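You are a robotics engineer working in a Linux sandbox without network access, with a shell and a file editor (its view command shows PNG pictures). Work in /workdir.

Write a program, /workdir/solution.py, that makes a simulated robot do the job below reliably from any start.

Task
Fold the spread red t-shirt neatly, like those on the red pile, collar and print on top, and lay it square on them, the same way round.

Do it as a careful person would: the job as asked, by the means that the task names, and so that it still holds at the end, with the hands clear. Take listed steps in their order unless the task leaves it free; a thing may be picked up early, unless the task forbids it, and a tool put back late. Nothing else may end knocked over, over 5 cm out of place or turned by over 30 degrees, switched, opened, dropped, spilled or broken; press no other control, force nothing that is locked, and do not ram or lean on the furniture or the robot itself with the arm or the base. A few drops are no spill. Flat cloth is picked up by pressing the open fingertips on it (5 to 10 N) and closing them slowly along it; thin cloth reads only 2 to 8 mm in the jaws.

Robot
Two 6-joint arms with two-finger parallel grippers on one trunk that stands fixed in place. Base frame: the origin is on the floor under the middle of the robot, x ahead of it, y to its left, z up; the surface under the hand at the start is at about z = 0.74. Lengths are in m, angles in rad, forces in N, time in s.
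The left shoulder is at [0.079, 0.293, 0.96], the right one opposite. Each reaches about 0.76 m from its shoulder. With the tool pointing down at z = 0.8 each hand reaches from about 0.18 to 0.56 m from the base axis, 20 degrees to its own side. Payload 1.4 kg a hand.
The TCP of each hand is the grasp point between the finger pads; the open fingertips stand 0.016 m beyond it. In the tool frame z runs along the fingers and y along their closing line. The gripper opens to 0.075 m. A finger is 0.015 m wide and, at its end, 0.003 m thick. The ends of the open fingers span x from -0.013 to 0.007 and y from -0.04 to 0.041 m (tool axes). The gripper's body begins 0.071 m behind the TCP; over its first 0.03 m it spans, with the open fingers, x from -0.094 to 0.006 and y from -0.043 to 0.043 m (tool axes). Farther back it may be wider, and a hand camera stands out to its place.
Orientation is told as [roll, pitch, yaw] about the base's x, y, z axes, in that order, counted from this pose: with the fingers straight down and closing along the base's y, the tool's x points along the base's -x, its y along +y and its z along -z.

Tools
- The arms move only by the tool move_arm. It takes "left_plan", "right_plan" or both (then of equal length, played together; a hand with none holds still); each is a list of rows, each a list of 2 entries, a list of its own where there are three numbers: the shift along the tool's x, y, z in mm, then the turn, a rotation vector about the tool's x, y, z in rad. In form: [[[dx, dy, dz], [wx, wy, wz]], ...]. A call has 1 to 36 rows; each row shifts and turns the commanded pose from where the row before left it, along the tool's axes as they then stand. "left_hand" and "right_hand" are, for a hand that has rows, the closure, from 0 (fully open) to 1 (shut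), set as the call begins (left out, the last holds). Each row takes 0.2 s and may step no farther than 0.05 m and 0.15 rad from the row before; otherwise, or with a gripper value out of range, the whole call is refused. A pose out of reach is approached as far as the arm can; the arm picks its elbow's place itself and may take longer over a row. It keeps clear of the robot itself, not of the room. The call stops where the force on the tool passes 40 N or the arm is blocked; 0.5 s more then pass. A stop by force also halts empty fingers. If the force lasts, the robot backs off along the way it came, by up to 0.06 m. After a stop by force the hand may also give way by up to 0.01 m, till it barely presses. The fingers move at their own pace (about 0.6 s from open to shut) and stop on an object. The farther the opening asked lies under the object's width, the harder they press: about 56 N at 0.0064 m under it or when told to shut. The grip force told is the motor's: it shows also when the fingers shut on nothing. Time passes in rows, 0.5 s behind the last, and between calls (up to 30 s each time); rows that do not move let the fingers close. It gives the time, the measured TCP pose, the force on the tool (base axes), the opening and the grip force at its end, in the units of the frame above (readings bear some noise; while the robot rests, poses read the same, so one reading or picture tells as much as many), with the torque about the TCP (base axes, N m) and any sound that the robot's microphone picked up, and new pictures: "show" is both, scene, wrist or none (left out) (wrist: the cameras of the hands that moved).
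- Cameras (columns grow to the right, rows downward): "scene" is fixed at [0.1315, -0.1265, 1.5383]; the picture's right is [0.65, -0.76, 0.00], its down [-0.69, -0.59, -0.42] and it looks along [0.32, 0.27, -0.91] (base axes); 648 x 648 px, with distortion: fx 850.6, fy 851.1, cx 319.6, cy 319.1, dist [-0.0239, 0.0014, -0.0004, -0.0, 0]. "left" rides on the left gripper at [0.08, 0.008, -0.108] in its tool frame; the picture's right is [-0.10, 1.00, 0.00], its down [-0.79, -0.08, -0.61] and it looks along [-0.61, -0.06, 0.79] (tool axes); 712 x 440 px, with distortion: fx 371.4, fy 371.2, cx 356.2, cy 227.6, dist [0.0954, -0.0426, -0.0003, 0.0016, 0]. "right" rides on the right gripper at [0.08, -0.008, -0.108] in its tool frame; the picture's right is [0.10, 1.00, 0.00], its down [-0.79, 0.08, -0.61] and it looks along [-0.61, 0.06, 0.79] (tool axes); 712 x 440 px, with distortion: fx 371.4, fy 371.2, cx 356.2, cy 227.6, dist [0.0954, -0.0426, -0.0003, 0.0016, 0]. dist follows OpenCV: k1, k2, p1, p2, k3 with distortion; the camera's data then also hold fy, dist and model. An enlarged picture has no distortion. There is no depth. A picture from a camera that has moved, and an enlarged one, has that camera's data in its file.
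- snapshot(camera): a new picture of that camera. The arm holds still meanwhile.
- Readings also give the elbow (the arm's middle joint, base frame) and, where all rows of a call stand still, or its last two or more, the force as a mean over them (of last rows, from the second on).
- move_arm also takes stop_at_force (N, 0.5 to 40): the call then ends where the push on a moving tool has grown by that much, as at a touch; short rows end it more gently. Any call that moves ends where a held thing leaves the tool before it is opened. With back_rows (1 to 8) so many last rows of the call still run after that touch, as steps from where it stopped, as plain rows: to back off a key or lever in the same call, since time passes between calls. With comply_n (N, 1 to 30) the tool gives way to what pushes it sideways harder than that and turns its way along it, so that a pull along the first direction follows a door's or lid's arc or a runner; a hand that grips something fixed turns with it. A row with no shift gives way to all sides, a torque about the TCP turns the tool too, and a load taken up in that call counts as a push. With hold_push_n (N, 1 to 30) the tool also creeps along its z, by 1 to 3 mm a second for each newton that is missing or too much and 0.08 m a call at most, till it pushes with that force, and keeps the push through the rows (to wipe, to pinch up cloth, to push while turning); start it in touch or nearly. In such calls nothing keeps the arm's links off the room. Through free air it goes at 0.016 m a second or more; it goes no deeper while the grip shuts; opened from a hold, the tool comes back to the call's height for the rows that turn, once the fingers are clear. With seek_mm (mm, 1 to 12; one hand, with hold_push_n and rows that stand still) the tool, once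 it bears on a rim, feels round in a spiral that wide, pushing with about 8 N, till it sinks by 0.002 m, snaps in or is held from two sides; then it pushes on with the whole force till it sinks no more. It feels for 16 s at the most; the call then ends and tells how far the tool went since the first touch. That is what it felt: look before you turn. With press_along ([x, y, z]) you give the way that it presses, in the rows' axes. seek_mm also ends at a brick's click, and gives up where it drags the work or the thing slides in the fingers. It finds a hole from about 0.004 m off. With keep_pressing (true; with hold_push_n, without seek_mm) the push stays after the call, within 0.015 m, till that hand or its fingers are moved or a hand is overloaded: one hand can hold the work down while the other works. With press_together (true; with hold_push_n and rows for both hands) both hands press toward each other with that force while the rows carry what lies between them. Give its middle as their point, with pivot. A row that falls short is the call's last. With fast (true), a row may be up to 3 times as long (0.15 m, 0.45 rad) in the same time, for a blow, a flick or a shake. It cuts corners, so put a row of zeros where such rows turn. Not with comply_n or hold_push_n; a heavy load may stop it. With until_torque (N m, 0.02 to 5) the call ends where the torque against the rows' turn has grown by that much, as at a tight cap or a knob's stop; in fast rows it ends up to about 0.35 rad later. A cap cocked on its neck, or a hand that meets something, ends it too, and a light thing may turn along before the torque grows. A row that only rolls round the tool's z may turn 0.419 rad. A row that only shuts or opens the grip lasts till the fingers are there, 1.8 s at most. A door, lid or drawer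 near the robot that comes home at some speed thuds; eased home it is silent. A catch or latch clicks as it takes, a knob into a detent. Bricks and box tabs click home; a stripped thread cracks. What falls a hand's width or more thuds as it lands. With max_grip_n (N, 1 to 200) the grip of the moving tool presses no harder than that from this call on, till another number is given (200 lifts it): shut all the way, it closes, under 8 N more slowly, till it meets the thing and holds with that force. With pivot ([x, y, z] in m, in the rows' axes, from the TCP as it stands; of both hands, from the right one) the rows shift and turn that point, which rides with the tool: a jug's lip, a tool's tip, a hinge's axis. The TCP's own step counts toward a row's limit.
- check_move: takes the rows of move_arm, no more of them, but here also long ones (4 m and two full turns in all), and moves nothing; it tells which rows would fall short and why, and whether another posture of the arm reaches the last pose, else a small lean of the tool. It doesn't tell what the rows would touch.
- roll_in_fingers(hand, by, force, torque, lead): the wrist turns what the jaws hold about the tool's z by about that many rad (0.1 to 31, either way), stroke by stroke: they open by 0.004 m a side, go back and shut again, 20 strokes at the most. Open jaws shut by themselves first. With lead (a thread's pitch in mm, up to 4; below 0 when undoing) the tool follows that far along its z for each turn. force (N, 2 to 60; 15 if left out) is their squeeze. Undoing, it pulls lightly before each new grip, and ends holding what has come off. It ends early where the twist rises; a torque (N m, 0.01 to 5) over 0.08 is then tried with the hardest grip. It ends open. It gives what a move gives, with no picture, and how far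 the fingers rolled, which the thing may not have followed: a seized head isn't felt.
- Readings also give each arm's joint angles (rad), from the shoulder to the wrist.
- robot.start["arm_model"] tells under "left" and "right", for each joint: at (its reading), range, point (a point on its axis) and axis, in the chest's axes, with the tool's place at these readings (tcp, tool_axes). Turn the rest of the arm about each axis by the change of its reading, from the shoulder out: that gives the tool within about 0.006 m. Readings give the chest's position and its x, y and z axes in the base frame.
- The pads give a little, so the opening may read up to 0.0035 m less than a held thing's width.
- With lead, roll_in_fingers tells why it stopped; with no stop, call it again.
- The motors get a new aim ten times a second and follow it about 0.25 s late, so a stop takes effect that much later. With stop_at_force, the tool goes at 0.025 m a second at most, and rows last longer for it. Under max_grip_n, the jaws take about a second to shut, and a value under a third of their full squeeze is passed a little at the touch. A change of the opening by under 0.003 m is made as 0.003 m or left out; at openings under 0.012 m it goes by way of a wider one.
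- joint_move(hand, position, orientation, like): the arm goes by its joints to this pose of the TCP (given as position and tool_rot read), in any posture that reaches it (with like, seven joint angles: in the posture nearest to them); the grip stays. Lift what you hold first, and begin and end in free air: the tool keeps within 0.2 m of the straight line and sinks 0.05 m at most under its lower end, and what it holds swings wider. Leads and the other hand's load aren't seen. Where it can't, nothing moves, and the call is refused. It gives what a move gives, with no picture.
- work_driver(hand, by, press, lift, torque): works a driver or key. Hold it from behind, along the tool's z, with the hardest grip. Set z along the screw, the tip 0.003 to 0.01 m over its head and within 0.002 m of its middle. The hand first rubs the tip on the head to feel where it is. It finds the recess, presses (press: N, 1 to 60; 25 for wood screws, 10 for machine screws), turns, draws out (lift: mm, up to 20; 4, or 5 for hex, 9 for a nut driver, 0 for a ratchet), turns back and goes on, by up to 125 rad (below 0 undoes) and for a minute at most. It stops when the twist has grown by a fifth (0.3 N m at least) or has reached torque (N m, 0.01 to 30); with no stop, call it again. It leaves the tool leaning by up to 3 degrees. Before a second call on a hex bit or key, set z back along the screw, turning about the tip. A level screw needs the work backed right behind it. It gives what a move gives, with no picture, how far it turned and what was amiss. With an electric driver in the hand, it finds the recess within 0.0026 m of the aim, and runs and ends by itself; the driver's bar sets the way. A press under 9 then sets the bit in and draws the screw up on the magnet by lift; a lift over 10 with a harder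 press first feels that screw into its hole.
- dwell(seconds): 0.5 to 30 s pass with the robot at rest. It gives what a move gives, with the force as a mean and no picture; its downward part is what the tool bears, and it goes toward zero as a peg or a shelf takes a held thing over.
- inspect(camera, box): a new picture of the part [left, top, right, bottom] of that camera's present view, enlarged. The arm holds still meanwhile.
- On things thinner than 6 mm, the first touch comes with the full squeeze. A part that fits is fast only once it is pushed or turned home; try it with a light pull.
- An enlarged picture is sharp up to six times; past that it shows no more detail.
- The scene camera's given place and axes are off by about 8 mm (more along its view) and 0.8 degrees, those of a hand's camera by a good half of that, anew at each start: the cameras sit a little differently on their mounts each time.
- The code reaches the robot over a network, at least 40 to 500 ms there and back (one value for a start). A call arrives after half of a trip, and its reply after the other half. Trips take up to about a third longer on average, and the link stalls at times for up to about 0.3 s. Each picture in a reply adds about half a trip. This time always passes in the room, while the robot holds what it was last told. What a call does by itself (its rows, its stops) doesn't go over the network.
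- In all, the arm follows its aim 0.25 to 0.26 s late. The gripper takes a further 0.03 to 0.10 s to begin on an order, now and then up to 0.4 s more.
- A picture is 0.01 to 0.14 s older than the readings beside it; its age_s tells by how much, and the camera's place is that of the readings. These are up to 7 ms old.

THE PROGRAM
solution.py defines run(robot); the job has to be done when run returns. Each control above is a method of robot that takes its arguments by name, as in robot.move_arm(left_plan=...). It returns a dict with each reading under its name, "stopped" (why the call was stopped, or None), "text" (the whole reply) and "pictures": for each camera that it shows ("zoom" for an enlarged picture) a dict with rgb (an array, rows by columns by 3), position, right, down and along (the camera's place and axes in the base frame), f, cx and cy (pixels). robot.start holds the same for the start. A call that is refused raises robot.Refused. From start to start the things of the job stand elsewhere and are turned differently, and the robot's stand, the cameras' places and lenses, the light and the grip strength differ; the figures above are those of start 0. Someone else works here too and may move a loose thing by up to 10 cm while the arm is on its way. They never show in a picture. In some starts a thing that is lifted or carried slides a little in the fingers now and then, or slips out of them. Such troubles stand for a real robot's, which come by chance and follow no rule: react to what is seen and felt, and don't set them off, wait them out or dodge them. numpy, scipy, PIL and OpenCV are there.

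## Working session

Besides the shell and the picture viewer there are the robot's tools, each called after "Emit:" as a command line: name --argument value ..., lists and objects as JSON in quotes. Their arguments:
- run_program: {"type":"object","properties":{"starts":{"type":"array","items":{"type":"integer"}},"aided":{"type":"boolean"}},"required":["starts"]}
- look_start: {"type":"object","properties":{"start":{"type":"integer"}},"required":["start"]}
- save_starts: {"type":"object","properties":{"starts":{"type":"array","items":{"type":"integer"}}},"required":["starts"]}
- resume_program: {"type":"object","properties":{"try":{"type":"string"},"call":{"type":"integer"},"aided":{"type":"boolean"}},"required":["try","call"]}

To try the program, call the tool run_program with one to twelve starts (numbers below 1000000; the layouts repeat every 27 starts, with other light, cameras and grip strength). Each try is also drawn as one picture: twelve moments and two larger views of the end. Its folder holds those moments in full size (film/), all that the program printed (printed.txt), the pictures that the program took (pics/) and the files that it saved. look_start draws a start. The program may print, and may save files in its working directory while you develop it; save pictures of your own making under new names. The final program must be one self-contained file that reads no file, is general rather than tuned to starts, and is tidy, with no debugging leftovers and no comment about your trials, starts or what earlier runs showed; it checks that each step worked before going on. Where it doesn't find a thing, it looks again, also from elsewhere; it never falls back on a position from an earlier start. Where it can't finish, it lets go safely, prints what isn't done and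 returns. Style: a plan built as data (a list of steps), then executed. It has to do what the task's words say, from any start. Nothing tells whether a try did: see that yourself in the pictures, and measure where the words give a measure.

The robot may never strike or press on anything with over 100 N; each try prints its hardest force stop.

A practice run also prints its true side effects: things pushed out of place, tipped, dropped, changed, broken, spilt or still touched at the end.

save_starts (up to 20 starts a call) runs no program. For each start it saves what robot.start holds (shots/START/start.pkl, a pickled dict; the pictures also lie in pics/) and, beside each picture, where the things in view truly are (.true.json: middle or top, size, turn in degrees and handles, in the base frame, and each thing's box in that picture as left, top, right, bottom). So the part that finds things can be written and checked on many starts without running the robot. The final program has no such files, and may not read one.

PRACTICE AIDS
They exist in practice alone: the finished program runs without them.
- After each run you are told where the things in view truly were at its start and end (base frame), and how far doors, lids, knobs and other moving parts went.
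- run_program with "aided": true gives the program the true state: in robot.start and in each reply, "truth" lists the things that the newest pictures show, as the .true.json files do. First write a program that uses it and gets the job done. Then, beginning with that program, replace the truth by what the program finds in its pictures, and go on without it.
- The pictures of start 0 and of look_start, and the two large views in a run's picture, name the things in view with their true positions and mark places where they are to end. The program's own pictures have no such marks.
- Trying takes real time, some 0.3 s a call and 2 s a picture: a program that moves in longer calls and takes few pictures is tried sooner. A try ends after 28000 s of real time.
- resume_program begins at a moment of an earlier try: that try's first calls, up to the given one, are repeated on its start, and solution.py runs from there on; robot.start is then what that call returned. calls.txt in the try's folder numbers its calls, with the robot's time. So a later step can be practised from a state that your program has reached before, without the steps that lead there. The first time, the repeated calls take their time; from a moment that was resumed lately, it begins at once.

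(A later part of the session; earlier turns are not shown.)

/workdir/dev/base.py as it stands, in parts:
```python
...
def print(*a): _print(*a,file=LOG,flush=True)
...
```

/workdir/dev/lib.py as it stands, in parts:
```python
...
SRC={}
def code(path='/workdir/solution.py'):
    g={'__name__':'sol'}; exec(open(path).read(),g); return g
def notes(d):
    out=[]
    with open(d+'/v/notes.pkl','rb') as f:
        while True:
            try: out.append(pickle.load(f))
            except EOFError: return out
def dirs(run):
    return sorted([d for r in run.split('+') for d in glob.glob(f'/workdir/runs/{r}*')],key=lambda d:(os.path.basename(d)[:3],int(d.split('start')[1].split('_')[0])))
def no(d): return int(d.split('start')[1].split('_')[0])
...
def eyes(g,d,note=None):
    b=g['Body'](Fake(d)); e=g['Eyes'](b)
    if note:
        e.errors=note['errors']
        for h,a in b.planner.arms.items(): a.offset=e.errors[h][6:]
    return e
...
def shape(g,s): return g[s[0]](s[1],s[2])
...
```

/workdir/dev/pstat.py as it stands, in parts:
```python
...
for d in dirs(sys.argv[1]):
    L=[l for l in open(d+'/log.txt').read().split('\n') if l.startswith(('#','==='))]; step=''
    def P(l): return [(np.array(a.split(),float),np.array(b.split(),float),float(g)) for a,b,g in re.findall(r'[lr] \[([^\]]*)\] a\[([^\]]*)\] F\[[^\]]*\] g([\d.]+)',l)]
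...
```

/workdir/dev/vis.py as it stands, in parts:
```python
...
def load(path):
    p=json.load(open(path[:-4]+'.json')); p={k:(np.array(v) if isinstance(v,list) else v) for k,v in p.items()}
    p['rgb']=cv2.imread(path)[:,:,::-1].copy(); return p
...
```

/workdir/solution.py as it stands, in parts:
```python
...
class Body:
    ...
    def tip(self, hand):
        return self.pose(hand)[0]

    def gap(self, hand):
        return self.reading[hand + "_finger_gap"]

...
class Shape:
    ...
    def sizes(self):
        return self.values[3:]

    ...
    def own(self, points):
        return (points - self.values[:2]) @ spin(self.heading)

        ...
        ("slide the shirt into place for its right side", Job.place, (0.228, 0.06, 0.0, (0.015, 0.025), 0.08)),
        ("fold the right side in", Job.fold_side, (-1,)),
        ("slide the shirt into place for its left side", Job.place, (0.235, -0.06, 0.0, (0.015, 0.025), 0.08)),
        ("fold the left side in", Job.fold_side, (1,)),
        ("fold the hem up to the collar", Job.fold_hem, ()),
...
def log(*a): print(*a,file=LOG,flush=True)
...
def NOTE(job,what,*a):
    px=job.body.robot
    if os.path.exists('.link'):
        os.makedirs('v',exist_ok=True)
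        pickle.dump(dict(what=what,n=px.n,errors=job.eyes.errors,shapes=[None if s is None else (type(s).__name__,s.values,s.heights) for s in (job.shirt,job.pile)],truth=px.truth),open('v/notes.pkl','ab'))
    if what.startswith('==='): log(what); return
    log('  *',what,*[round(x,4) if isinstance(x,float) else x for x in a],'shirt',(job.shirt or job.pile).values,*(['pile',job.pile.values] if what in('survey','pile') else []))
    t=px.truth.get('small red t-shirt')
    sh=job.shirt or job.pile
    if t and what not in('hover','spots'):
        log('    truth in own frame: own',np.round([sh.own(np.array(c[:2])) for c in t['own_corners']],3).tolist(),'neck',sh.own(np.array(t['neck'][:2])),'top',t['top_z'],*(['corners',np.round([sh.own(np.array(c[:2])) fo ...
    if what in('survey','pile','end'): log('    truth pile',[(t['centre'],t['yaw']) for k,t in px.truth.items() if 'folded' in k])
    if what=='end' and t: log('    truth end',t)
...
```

View /workdir/dev/m.png

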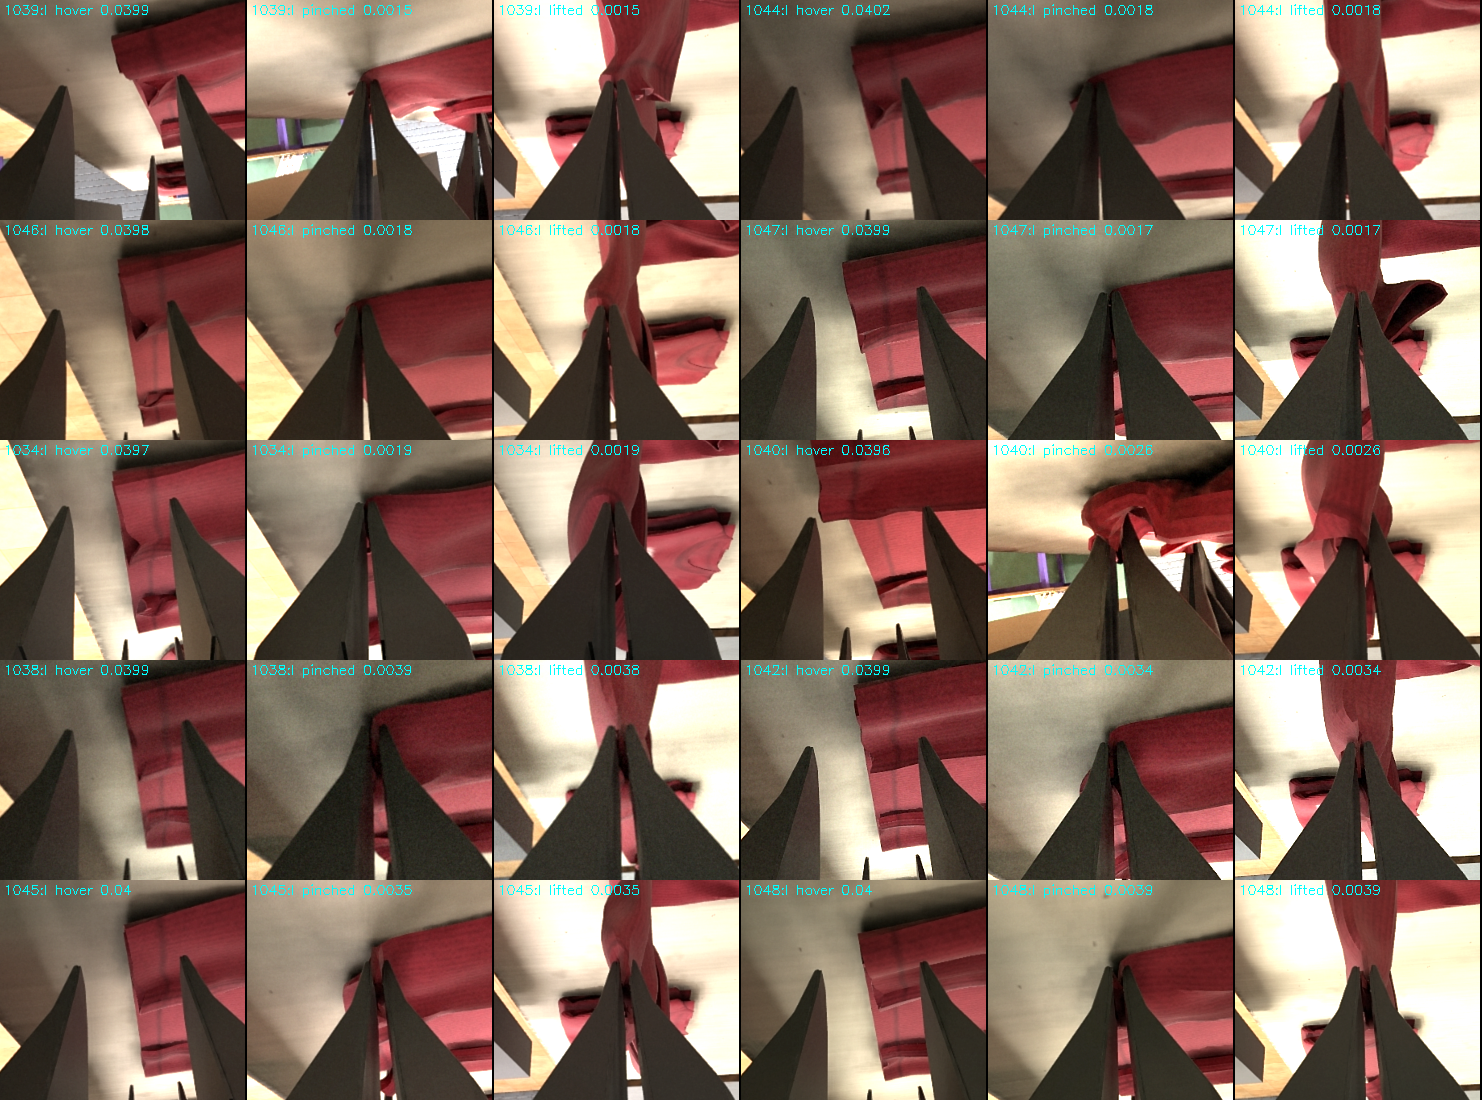

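```bash
cd /workdir/dev && cat > fstat.py <<'EOF'
import sys,re
from lib import *
np.set_printoptions(precision=0,suppress=True,linewidth=200)
for step,side in (('fold the right',-1),('fold the left',1)):
  print(step,': cuff truth before pinch | pinched | over | look ; neck pinched/look; held; tip at pinched')
  for d in dirs(sys.argv[1]):
    g=code(d+'/solution.py'); cur=''; got={}; prev=None
    for nt in notes(d):
        if nt['what'].startswith('==='): cur=nt['what']
        elif step in cur: got[nt['what']]=nt
    if 'over' not in got: continue
    s=shape(g,got['over']['shapes'][0])
    def tr(nt,k):
        t=nt['truth']['small red t-shirt']
        p=t['neck'] if k=='neck' else t['own_corners'][k]
        return s.own(np.array(p[:2]))*[1,side]*1000
    c=2 if side>0 else 3; hm=1 if side>0 else 0
    L=open(d+'/log.txt').read().split('=== '+step)[1].split('===')[0]
    m=[l for l in L.split('\n') if '* pinched' in l][-1]
    v=[np.array(x.split(),float)*[1000,1000*side] for x in re.findall(r'array\(\[([^\]]*)\]\)',m.replace(',',' '))]
    i=0 if side>0 else 1
    print(no(d),'cuff',*[tr(got[w],c) for w in ('hover','pinched','over','look')],'neck',tr(got['hover'],'neck'),tr(got['pinched'],'neck'),tr(got['look'],'neck'),'held',v[2+i],'tip',v[i],'hem',tr(got['look'],hm),'fit',shape(g,got['look']['shapes'][0]).sizes[1-side:3-side]*1000)
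EOF
python3 fstat.py 024 | sed 's/\. / /g; s/\.\]/]/g; s/  */ /g'; BARE=1 python3 stage.py 024 'fold the right' look last 6 0.0018 -0.03,0.53,-0.15,0.28
```

```text
fold the right : cuff truth before pinch | pinched | over | look ; neck pinched/look; held; tip at pinched
1038 cuff [378.554 264.222] [380.523 256.214] [358.455 -15.702] [348.368 -37.662] neck [473.477 -10.153] [472.52 0.851] [467.544 6.87 ] held [374 251] tip [386 251] hem [-7.334 38.736] fit [97.071 99.975]
1039 cuff [387.04 268.104] [393.358 258.302] [376.763 -3.367] [371.312 -20.551] neck [484.867 -4.892] [482.643 2.04 ] [478.388 9.907] held [377 251] tip [386 252] hem [ 1.866 49.607] fit [104.328 101.421]
1040 cuff [386.096 266.54 ] [395.909 262.099] [359.717 -11.563] [345.22 -44.952] neck [490.122 -5.349] [483.751 8.948] [481.842 11.034] held [378 248] tip [401 248] hem [10.33 55.022] fit [112.865 105.934]
1041 cuff [384.466 261.931] [398.323 256.547] [380.738 -18.073] [366.473 -63.696] neck [477.894 -13.752] [476.088 -6.699] [471.255 -0.564] held [379 249] tip [381 253] hem [-9.402 54.721] fit [102.631 100.255]
1042 cuff [386.374 263.646] [397.676 251.929] [369.251 -6.878] [366.888 -31.946] neck [482.392 -11 ] [484.061 2.046] [480.935 6.968] held [375 250] tip [393 250] hem [ 4.816 44.867] fit [101.614 99.513]
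1043 cuff [387.769 268.787] [392.893 259.857] [365.535 -3.547] [360.716 -16.615] neck [483.579 -5.914] [482.413 6.071] [480.344 11.043] held [375 251] tip [391 246] hem [10.947 36.551] fit [104.619 110.198]
1044 cuff [385.604 259.513] [389.625 251.523] [367.33 -15.536] [355.409 -45.568] neck [480.327 -14.238] [477.295 -2.246] [472.277 4.741] held [375 250] tip [384 250] hem [-7.885 65.473] fit [114.645 92.257]
1045 cuff [382.842 266.835] [388.846 257.838] [370.972 -7.171] [363.984 -32.174] neck [476.973 -9.12 ] [476.968 -0.12 ] [472.966 5.878] held [377 253] tip [387 252] hem [-4.061 61.652] fit [112.169 102.221]
1046 cuff [387.371 266.695] [393.515 254.768] [366.657 -6.574] [357.923 -28.681] neck [478.697 -9.227] [480.565 1.797] [476.493 7.748] held [376 251] tip [385 247] hem [ 0.649 75.028] fit [114.41 98.554]
1047 cuff [397.049 264.106] [397.943 252.961] [369.543 -10.52 ] [365.956 -46.341] neck [488.948 -12.43 ] [488.253 0.705] [482.981 8.268] held [380 253] tip [395 250] hem [ 9.251 54.71 ] fit [108.327 96.223]
1048 cuff [382.853 261.261] [387.413 249.087] [372.552 -21.551] [362.357 -54.202] neck [483.988 -11.601] [483.244 -4.569] [481.354 -1.498] held [376 251] tip [378 249] hem [ 5.617 41.847] fit [101.376 90.434]
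1049 cuff [384.723 265.448] [387.489 256.374] [362.64 -8.072] [353.867 -37.855] neck [488.728 -6.333] [486.039 5.741] [482.17 10.843] held [374 251] tip [385 250] hem [14.154 54.964] fit [111.634 98.897]
fold the left : cuff truth before pinch | pinched | over | look ; neck pinched/look; held; tip at pinched
1038 cuff [381.568 264.493] [380.448 259.518] [358.057 -6.02 ] [359.767 -18.065] neck [472.951 -11.785] [471.192 -1.739] [467.314 3.355] held [372 250] tip [384 246] hem [-6.707 49.767] fit [109.991 107.166]
1039 cuff [405.822 255.883] [407.463 250.754] [369.481 -16.228] [367.14 -35.11] neck [496.446 -21.222] [492.449 -6.903] [489.74 -2.701] held [372 251] tip [398 243] hem [18.625 54.769] fit [113.765 103.743]
1040 cuff [394.984 256.447] [405.939 253.289] [385.109 -11.438] [375.85 -29.306] neck [486.012 -18.898] [484.171 -7.87 ] [471.419 9.316] held [375 252] tip [379 252] hem [-15.967 55.369] fit [104.499 102.908]
1041 cuff [379.047 268.783] [379.025 263.783] [351.806 -14.1 ] [344.741 -29.069] neck [475.845 -5.644] [473.897 6.364] [471.915 10.373] held [372 251] tip [385 252] hem [ 7.086 50.412] fit [113.922 106.638]
1042 cuff [395.678 262.529] [396.559 257.506] [370.999 -17.963] [360.431 -41.719] neck [491.155 -12.82 ] [489.441 -0.776] [486.561 4.294] held [374 252] tip [382 249] hem [ 6.435 46.727] fit [111.989 100.252]
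1043 cuff [385.291 258.609] [390.295 251.612] [376.442 2.604] [379.449 -8.394] neck [480.453 -16.334] [479.449 -9.335] [476.446 -4.337] held [377 250] tip [375 248] hem [-0.592 59.381] fit [112.611 102.965]
1044 cuff [389.431 262.643] [390.375 257.632] [358.43 -8.03] [351.275 -21.952] neck [483.378 -13.415] [481.511 -1.393] [477.589 5.651] held [370 251] tip [396 245] hem [ 4.172 60.899] fit [116.677 101.762]
1045 cuff [392.463 262.823] [394.355 254.797] [361.604 -21.785] [357.456 -32.73 ] neck [489.755 -11.521] [486.891 -1.481] [482.959 3.573] held [374 252] tip [394 251] hem [ 7.463 44.019] fit [109.217 105.671]
1046 cuff [387.459 261.09 ] [389.464 256.092] [356.705 -10.938] [354.718 -25.939] neck [486.706 -12.82 ] [481.7 -5.825] [479.696 -0.827] held [373 251] tip [388 247] hem [ 5.642 57.746] fit [116.195 102.387]
1047 cuff [395.97 262.688] [401.563 251.476] [380.803 -14.943] [371.931 -38.634] neck [490.949 -12.971] [489.28 -3.904] [485.465 1.239] held [375 250] tip [387 247] hem [ 6.848 47.779] fit [115.168 98.055]
1048 cuff [388.134 275.741] [399.132 275.499] [379.959 -5.147] [370.389 -30.943] neck [490.174 3.433] [488.394 13.474] [486.461 16.517] held [374 251] tip [386 249] hem [10.323 60.993] fit [114.9 102.118]
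1049 cuff [400.685 259.722] [399.365 251.769] [388.704 -14.017] [370.274 -49.307] neck [486.585 -18.944] [486.986 -8.953] [481.351 0.281] held [380 251] tip [381 247] hem [ 2.141 54.531] fit [110.141 102.364]
```

View /workdir/dev/m.png

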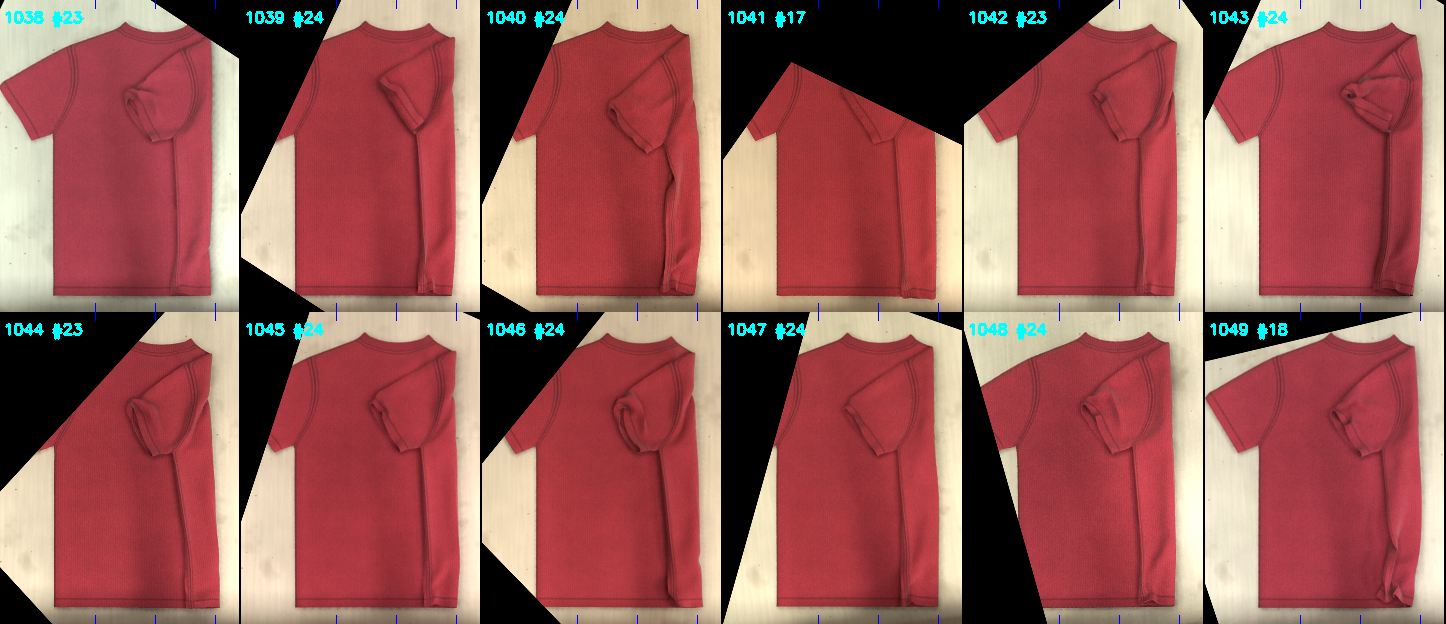

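```bash
cd /workdir/dev && cat > dstat.py <<'EOF'
import sys,re
from lib import *
def I(x): return np.round(np.array(x)*1000).astype(int).tolist()
print('neck (x,y,z) relative to the middle of the hands | hands: dx(l-r), dy, dz | gaps')
for d in dirs(sys.argv[1]):
    g=code(d+'/solution.py'); cur=''; got={}
    for nt in notes(d):
        if nt['what'].startswith('==='): cur=nt['what']
        elif 'lay the' in cur: got[nt['what']]=nt
    if 'draped' not in got: continue
    calls=[]
    with open(d+'/v/calls.pkl','rb') as f:
        while True:
            try: calls.append(pickle.load(f))
            except EOFError: break
    e=eyes(g,d,got['draped']); out=[]
    for w in ('hover','pinched','hanging','beyond','draped'):
        if w not in got: continue
        nt=got[w]; e.body.reading=calls[nt['n']-1][1]; l,r=e.body.tip('left'),e.body.tip('right')
        t=nt['truth'].get('small red t-shirt')
        if t: out.append(f"{w[:4]} {I(np.array(t['neck'])-(l+r)/2)} h{I(l-r)}")
    nt=got['laid']; t=nt['truth']['small red t-shirt']; p=[v for k,v in nt['truth'].items() if 'folded' in k][0]
    c=np.array(t['corners'])[:,:2]-p['centre'][:2]
    print(no(d),' '.join(out),'gap',I([e.body.gap(h)*10 for h in ('left','right')]),'\n      laid neck',I(np.array(t['neck'][:2])-p['centre'][:2]),'mid',I(np.array(t['centre'][:2])-p['centre'][:2]),'corners',I(c),'top',t['top_z'],'est',I(np.array(nt['shapes'][1][1][:2])-p['centre'][:2]))
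EOF
python3 dstat.py 024 | tr -d ','; grep "truth end" ../runs/024_start1042/log.txt
```

```text
neck (xyz) relative to the middle of the hands | hands: dx(l-r) dy dz | gaps
1038 hove [-231 12 -32] h[9 175 0] pinc [-215 8 -4] h[4 167 0] hang [-9 3 -226] h[10 180 5] beyo [-21 -7 -215] h[-3 176 -1] drap [197 5 -18] h[-3 175 0] gap [55 48] 
      laid neck [110 8] mid [-20 8] corners [[-121 -102] [92 -103] [96 121] [-129 107]] top 0.82 est [3 -1]
1039 hove [-216 24 -33] h[13 186 -2] pinc [-208 21 -2] h[18 179 -4] hang [20 10 -239] h[21 191 -1] beyo [3 8 -220] h[-2 193 6] drap [229 16 -32] h[-5 187 0] gap [49 46] 
      laid neck [127 20] mid [-6 13] corners [[-111 -101] [121 -90] [112 133] [-123 107]] top 0.812 est [-11 1]
1040 hove [-217 14 -24] h[20 158 -5] pinc [-211 22 -3] h[13 149 -13] hang [-6 1 -232] h[15 146 5] beyo [10 -18 -219] h[-8 149 -8] drap [211 -25 -18] h[-8 147 1] gap [46 73] 
      laid neck [115 -35] mid [-22 -14] corners [[116 -93] [107 90] [-118 84] [-137 -103]] top 0.82 est [-6 1]
1042 hove [-221 -1 -33] h[7 168 -3] pinc [-210 -2 -7] h[5 158 -11] hang [24 15 -237] h[11 165 4] beyo [-3 0 -219] h[-3 167 2] drap [222 13 -18] h[-6 164 3] gap [65 42] 
      laid neck [119 9] mid [-12 8] corners [[-114 -96] [110 -104] [91 129] [-130 101]] top 0.814 est [-12 1]
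1043 hove [-214 -8 -34] h[5 173 -1] pinc [-202 -8 -4] h[0 169 -4] hang [17 -18 -226] h[3 170 4] beyo [10 -24 -212] h[-6 167 0] drap [209 -29 -19] h[-5 166 1] gap [48 60] 
      laid neck [114 -31] mid [-14 -9] corners [[93 -112] [92 118] [-115 102] [-129 -107]] top 0.819 est [-8 3]
1044 hove [-232 9 -31] h[1 185 -4] pinc [-222 4 -3] h[-3 177 6] hang [-1 25 -235] h[5 186 6] beyo [-16 12 -222] h[-1 187 1] drap [214 27 -23] h[3 185 0] gap [44 65] 
      laid neck [123 29] mid [-12 9] corners [[-113 -110] [119 -84] [102 132] [-129 103]] top 0.809 est [0 1]
1045 hove [-220 -5 -31] h[6 190 -4] pinc [-206 -6 -4] h[-1 179 -4] hang [-2 15 -222] h[-1 189 7] beyo [-10 0 -218] h[2 189 1] drap [204 9 -18] h[-2 187 0] gap [48 54] 
      laid neck [110 9] mid [-14 2] corners [[-113 -113] [110 -92] [97 118] [-127 102]] top 0.813 est [-5 2]
1046 hove [-228 12 -34] h[9 190 -1] pinc [-215 9 -1] h[-2 183 2] hang [8 26 -231] h[3 187 5] beyo [3 11 -226] h[-3 184 2] drap [217 21 -19] h[1 182 1] gap [52 52] 
      laid neck [117 18] mid [-16 -3] corners [[-122 -114] [116 -96] [92 119] [-128 96]] top 0.815 est [-6 2]
1047 hove [-78 114 -31] h[-2 179 4] pinc [-74 108 -2] h[-11 161 -6] hang [-6 115 -72] h[-8 169 6] beyo [-3 117 -77] h[-2 175 -2] drap [75 118 -28] h[1 171 -1] gap [32 19] 
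      laid neck [-22 115] mid [31 -10] corners [[-102 -105] [141 -74] [118 105] [-124 98]] top 0.825 est [-10 2]
1048 hove [-214 14 -32] h[7 174 0] pinc [-204 10 -3] h[4 165 4] hang [9 12 -231] h[6 176 7] beyo [-3 -2 -215] h[-1 176 4] drap [225 0 -22] h[1 174 2] gap [70 70] 
      laid neck [125 -8] mid [-4 -1] corners [[104 -120] [113 106] [-118 103] [-112 -109]] top 0.812 est [-9 -7]
1049 hove [-206 10 -33] h[4 158 -7] pinc [-197 11 1] h[4 153 -10] hang [4 -2 -219] h[13 155 2] beyo [0 -5 -212] h[-5 151 1] drap [207 -22 -17] h[-5 150 0] gap [37 43] 
      laid neck [111 -25] mid [-8 -3] corners [[97 -119] [103 103] [-101 94] [-120 -91]] top 0.83 est [-9 0]
    truth end {'name': 'small red t-shirt', 'centre': [0.304, -0.453, 0.793], 'corners': [[0.194, -0.547, 0.794], [0.417, -0.575, 0.787], [0.416, -0.341, 0.786], [0.197, -0.348, 0.794]], 'top_z': 0.815, 'own_corners': [[0.399, -0.384, 0.787], [0.388, -0.556, 0.785], [0.347, -0.427, 0.793], [0.361, -0.481, 0.796]], 'lies_open': 0.31, 'neck': [0.435, -0.463, 0.783]}
```

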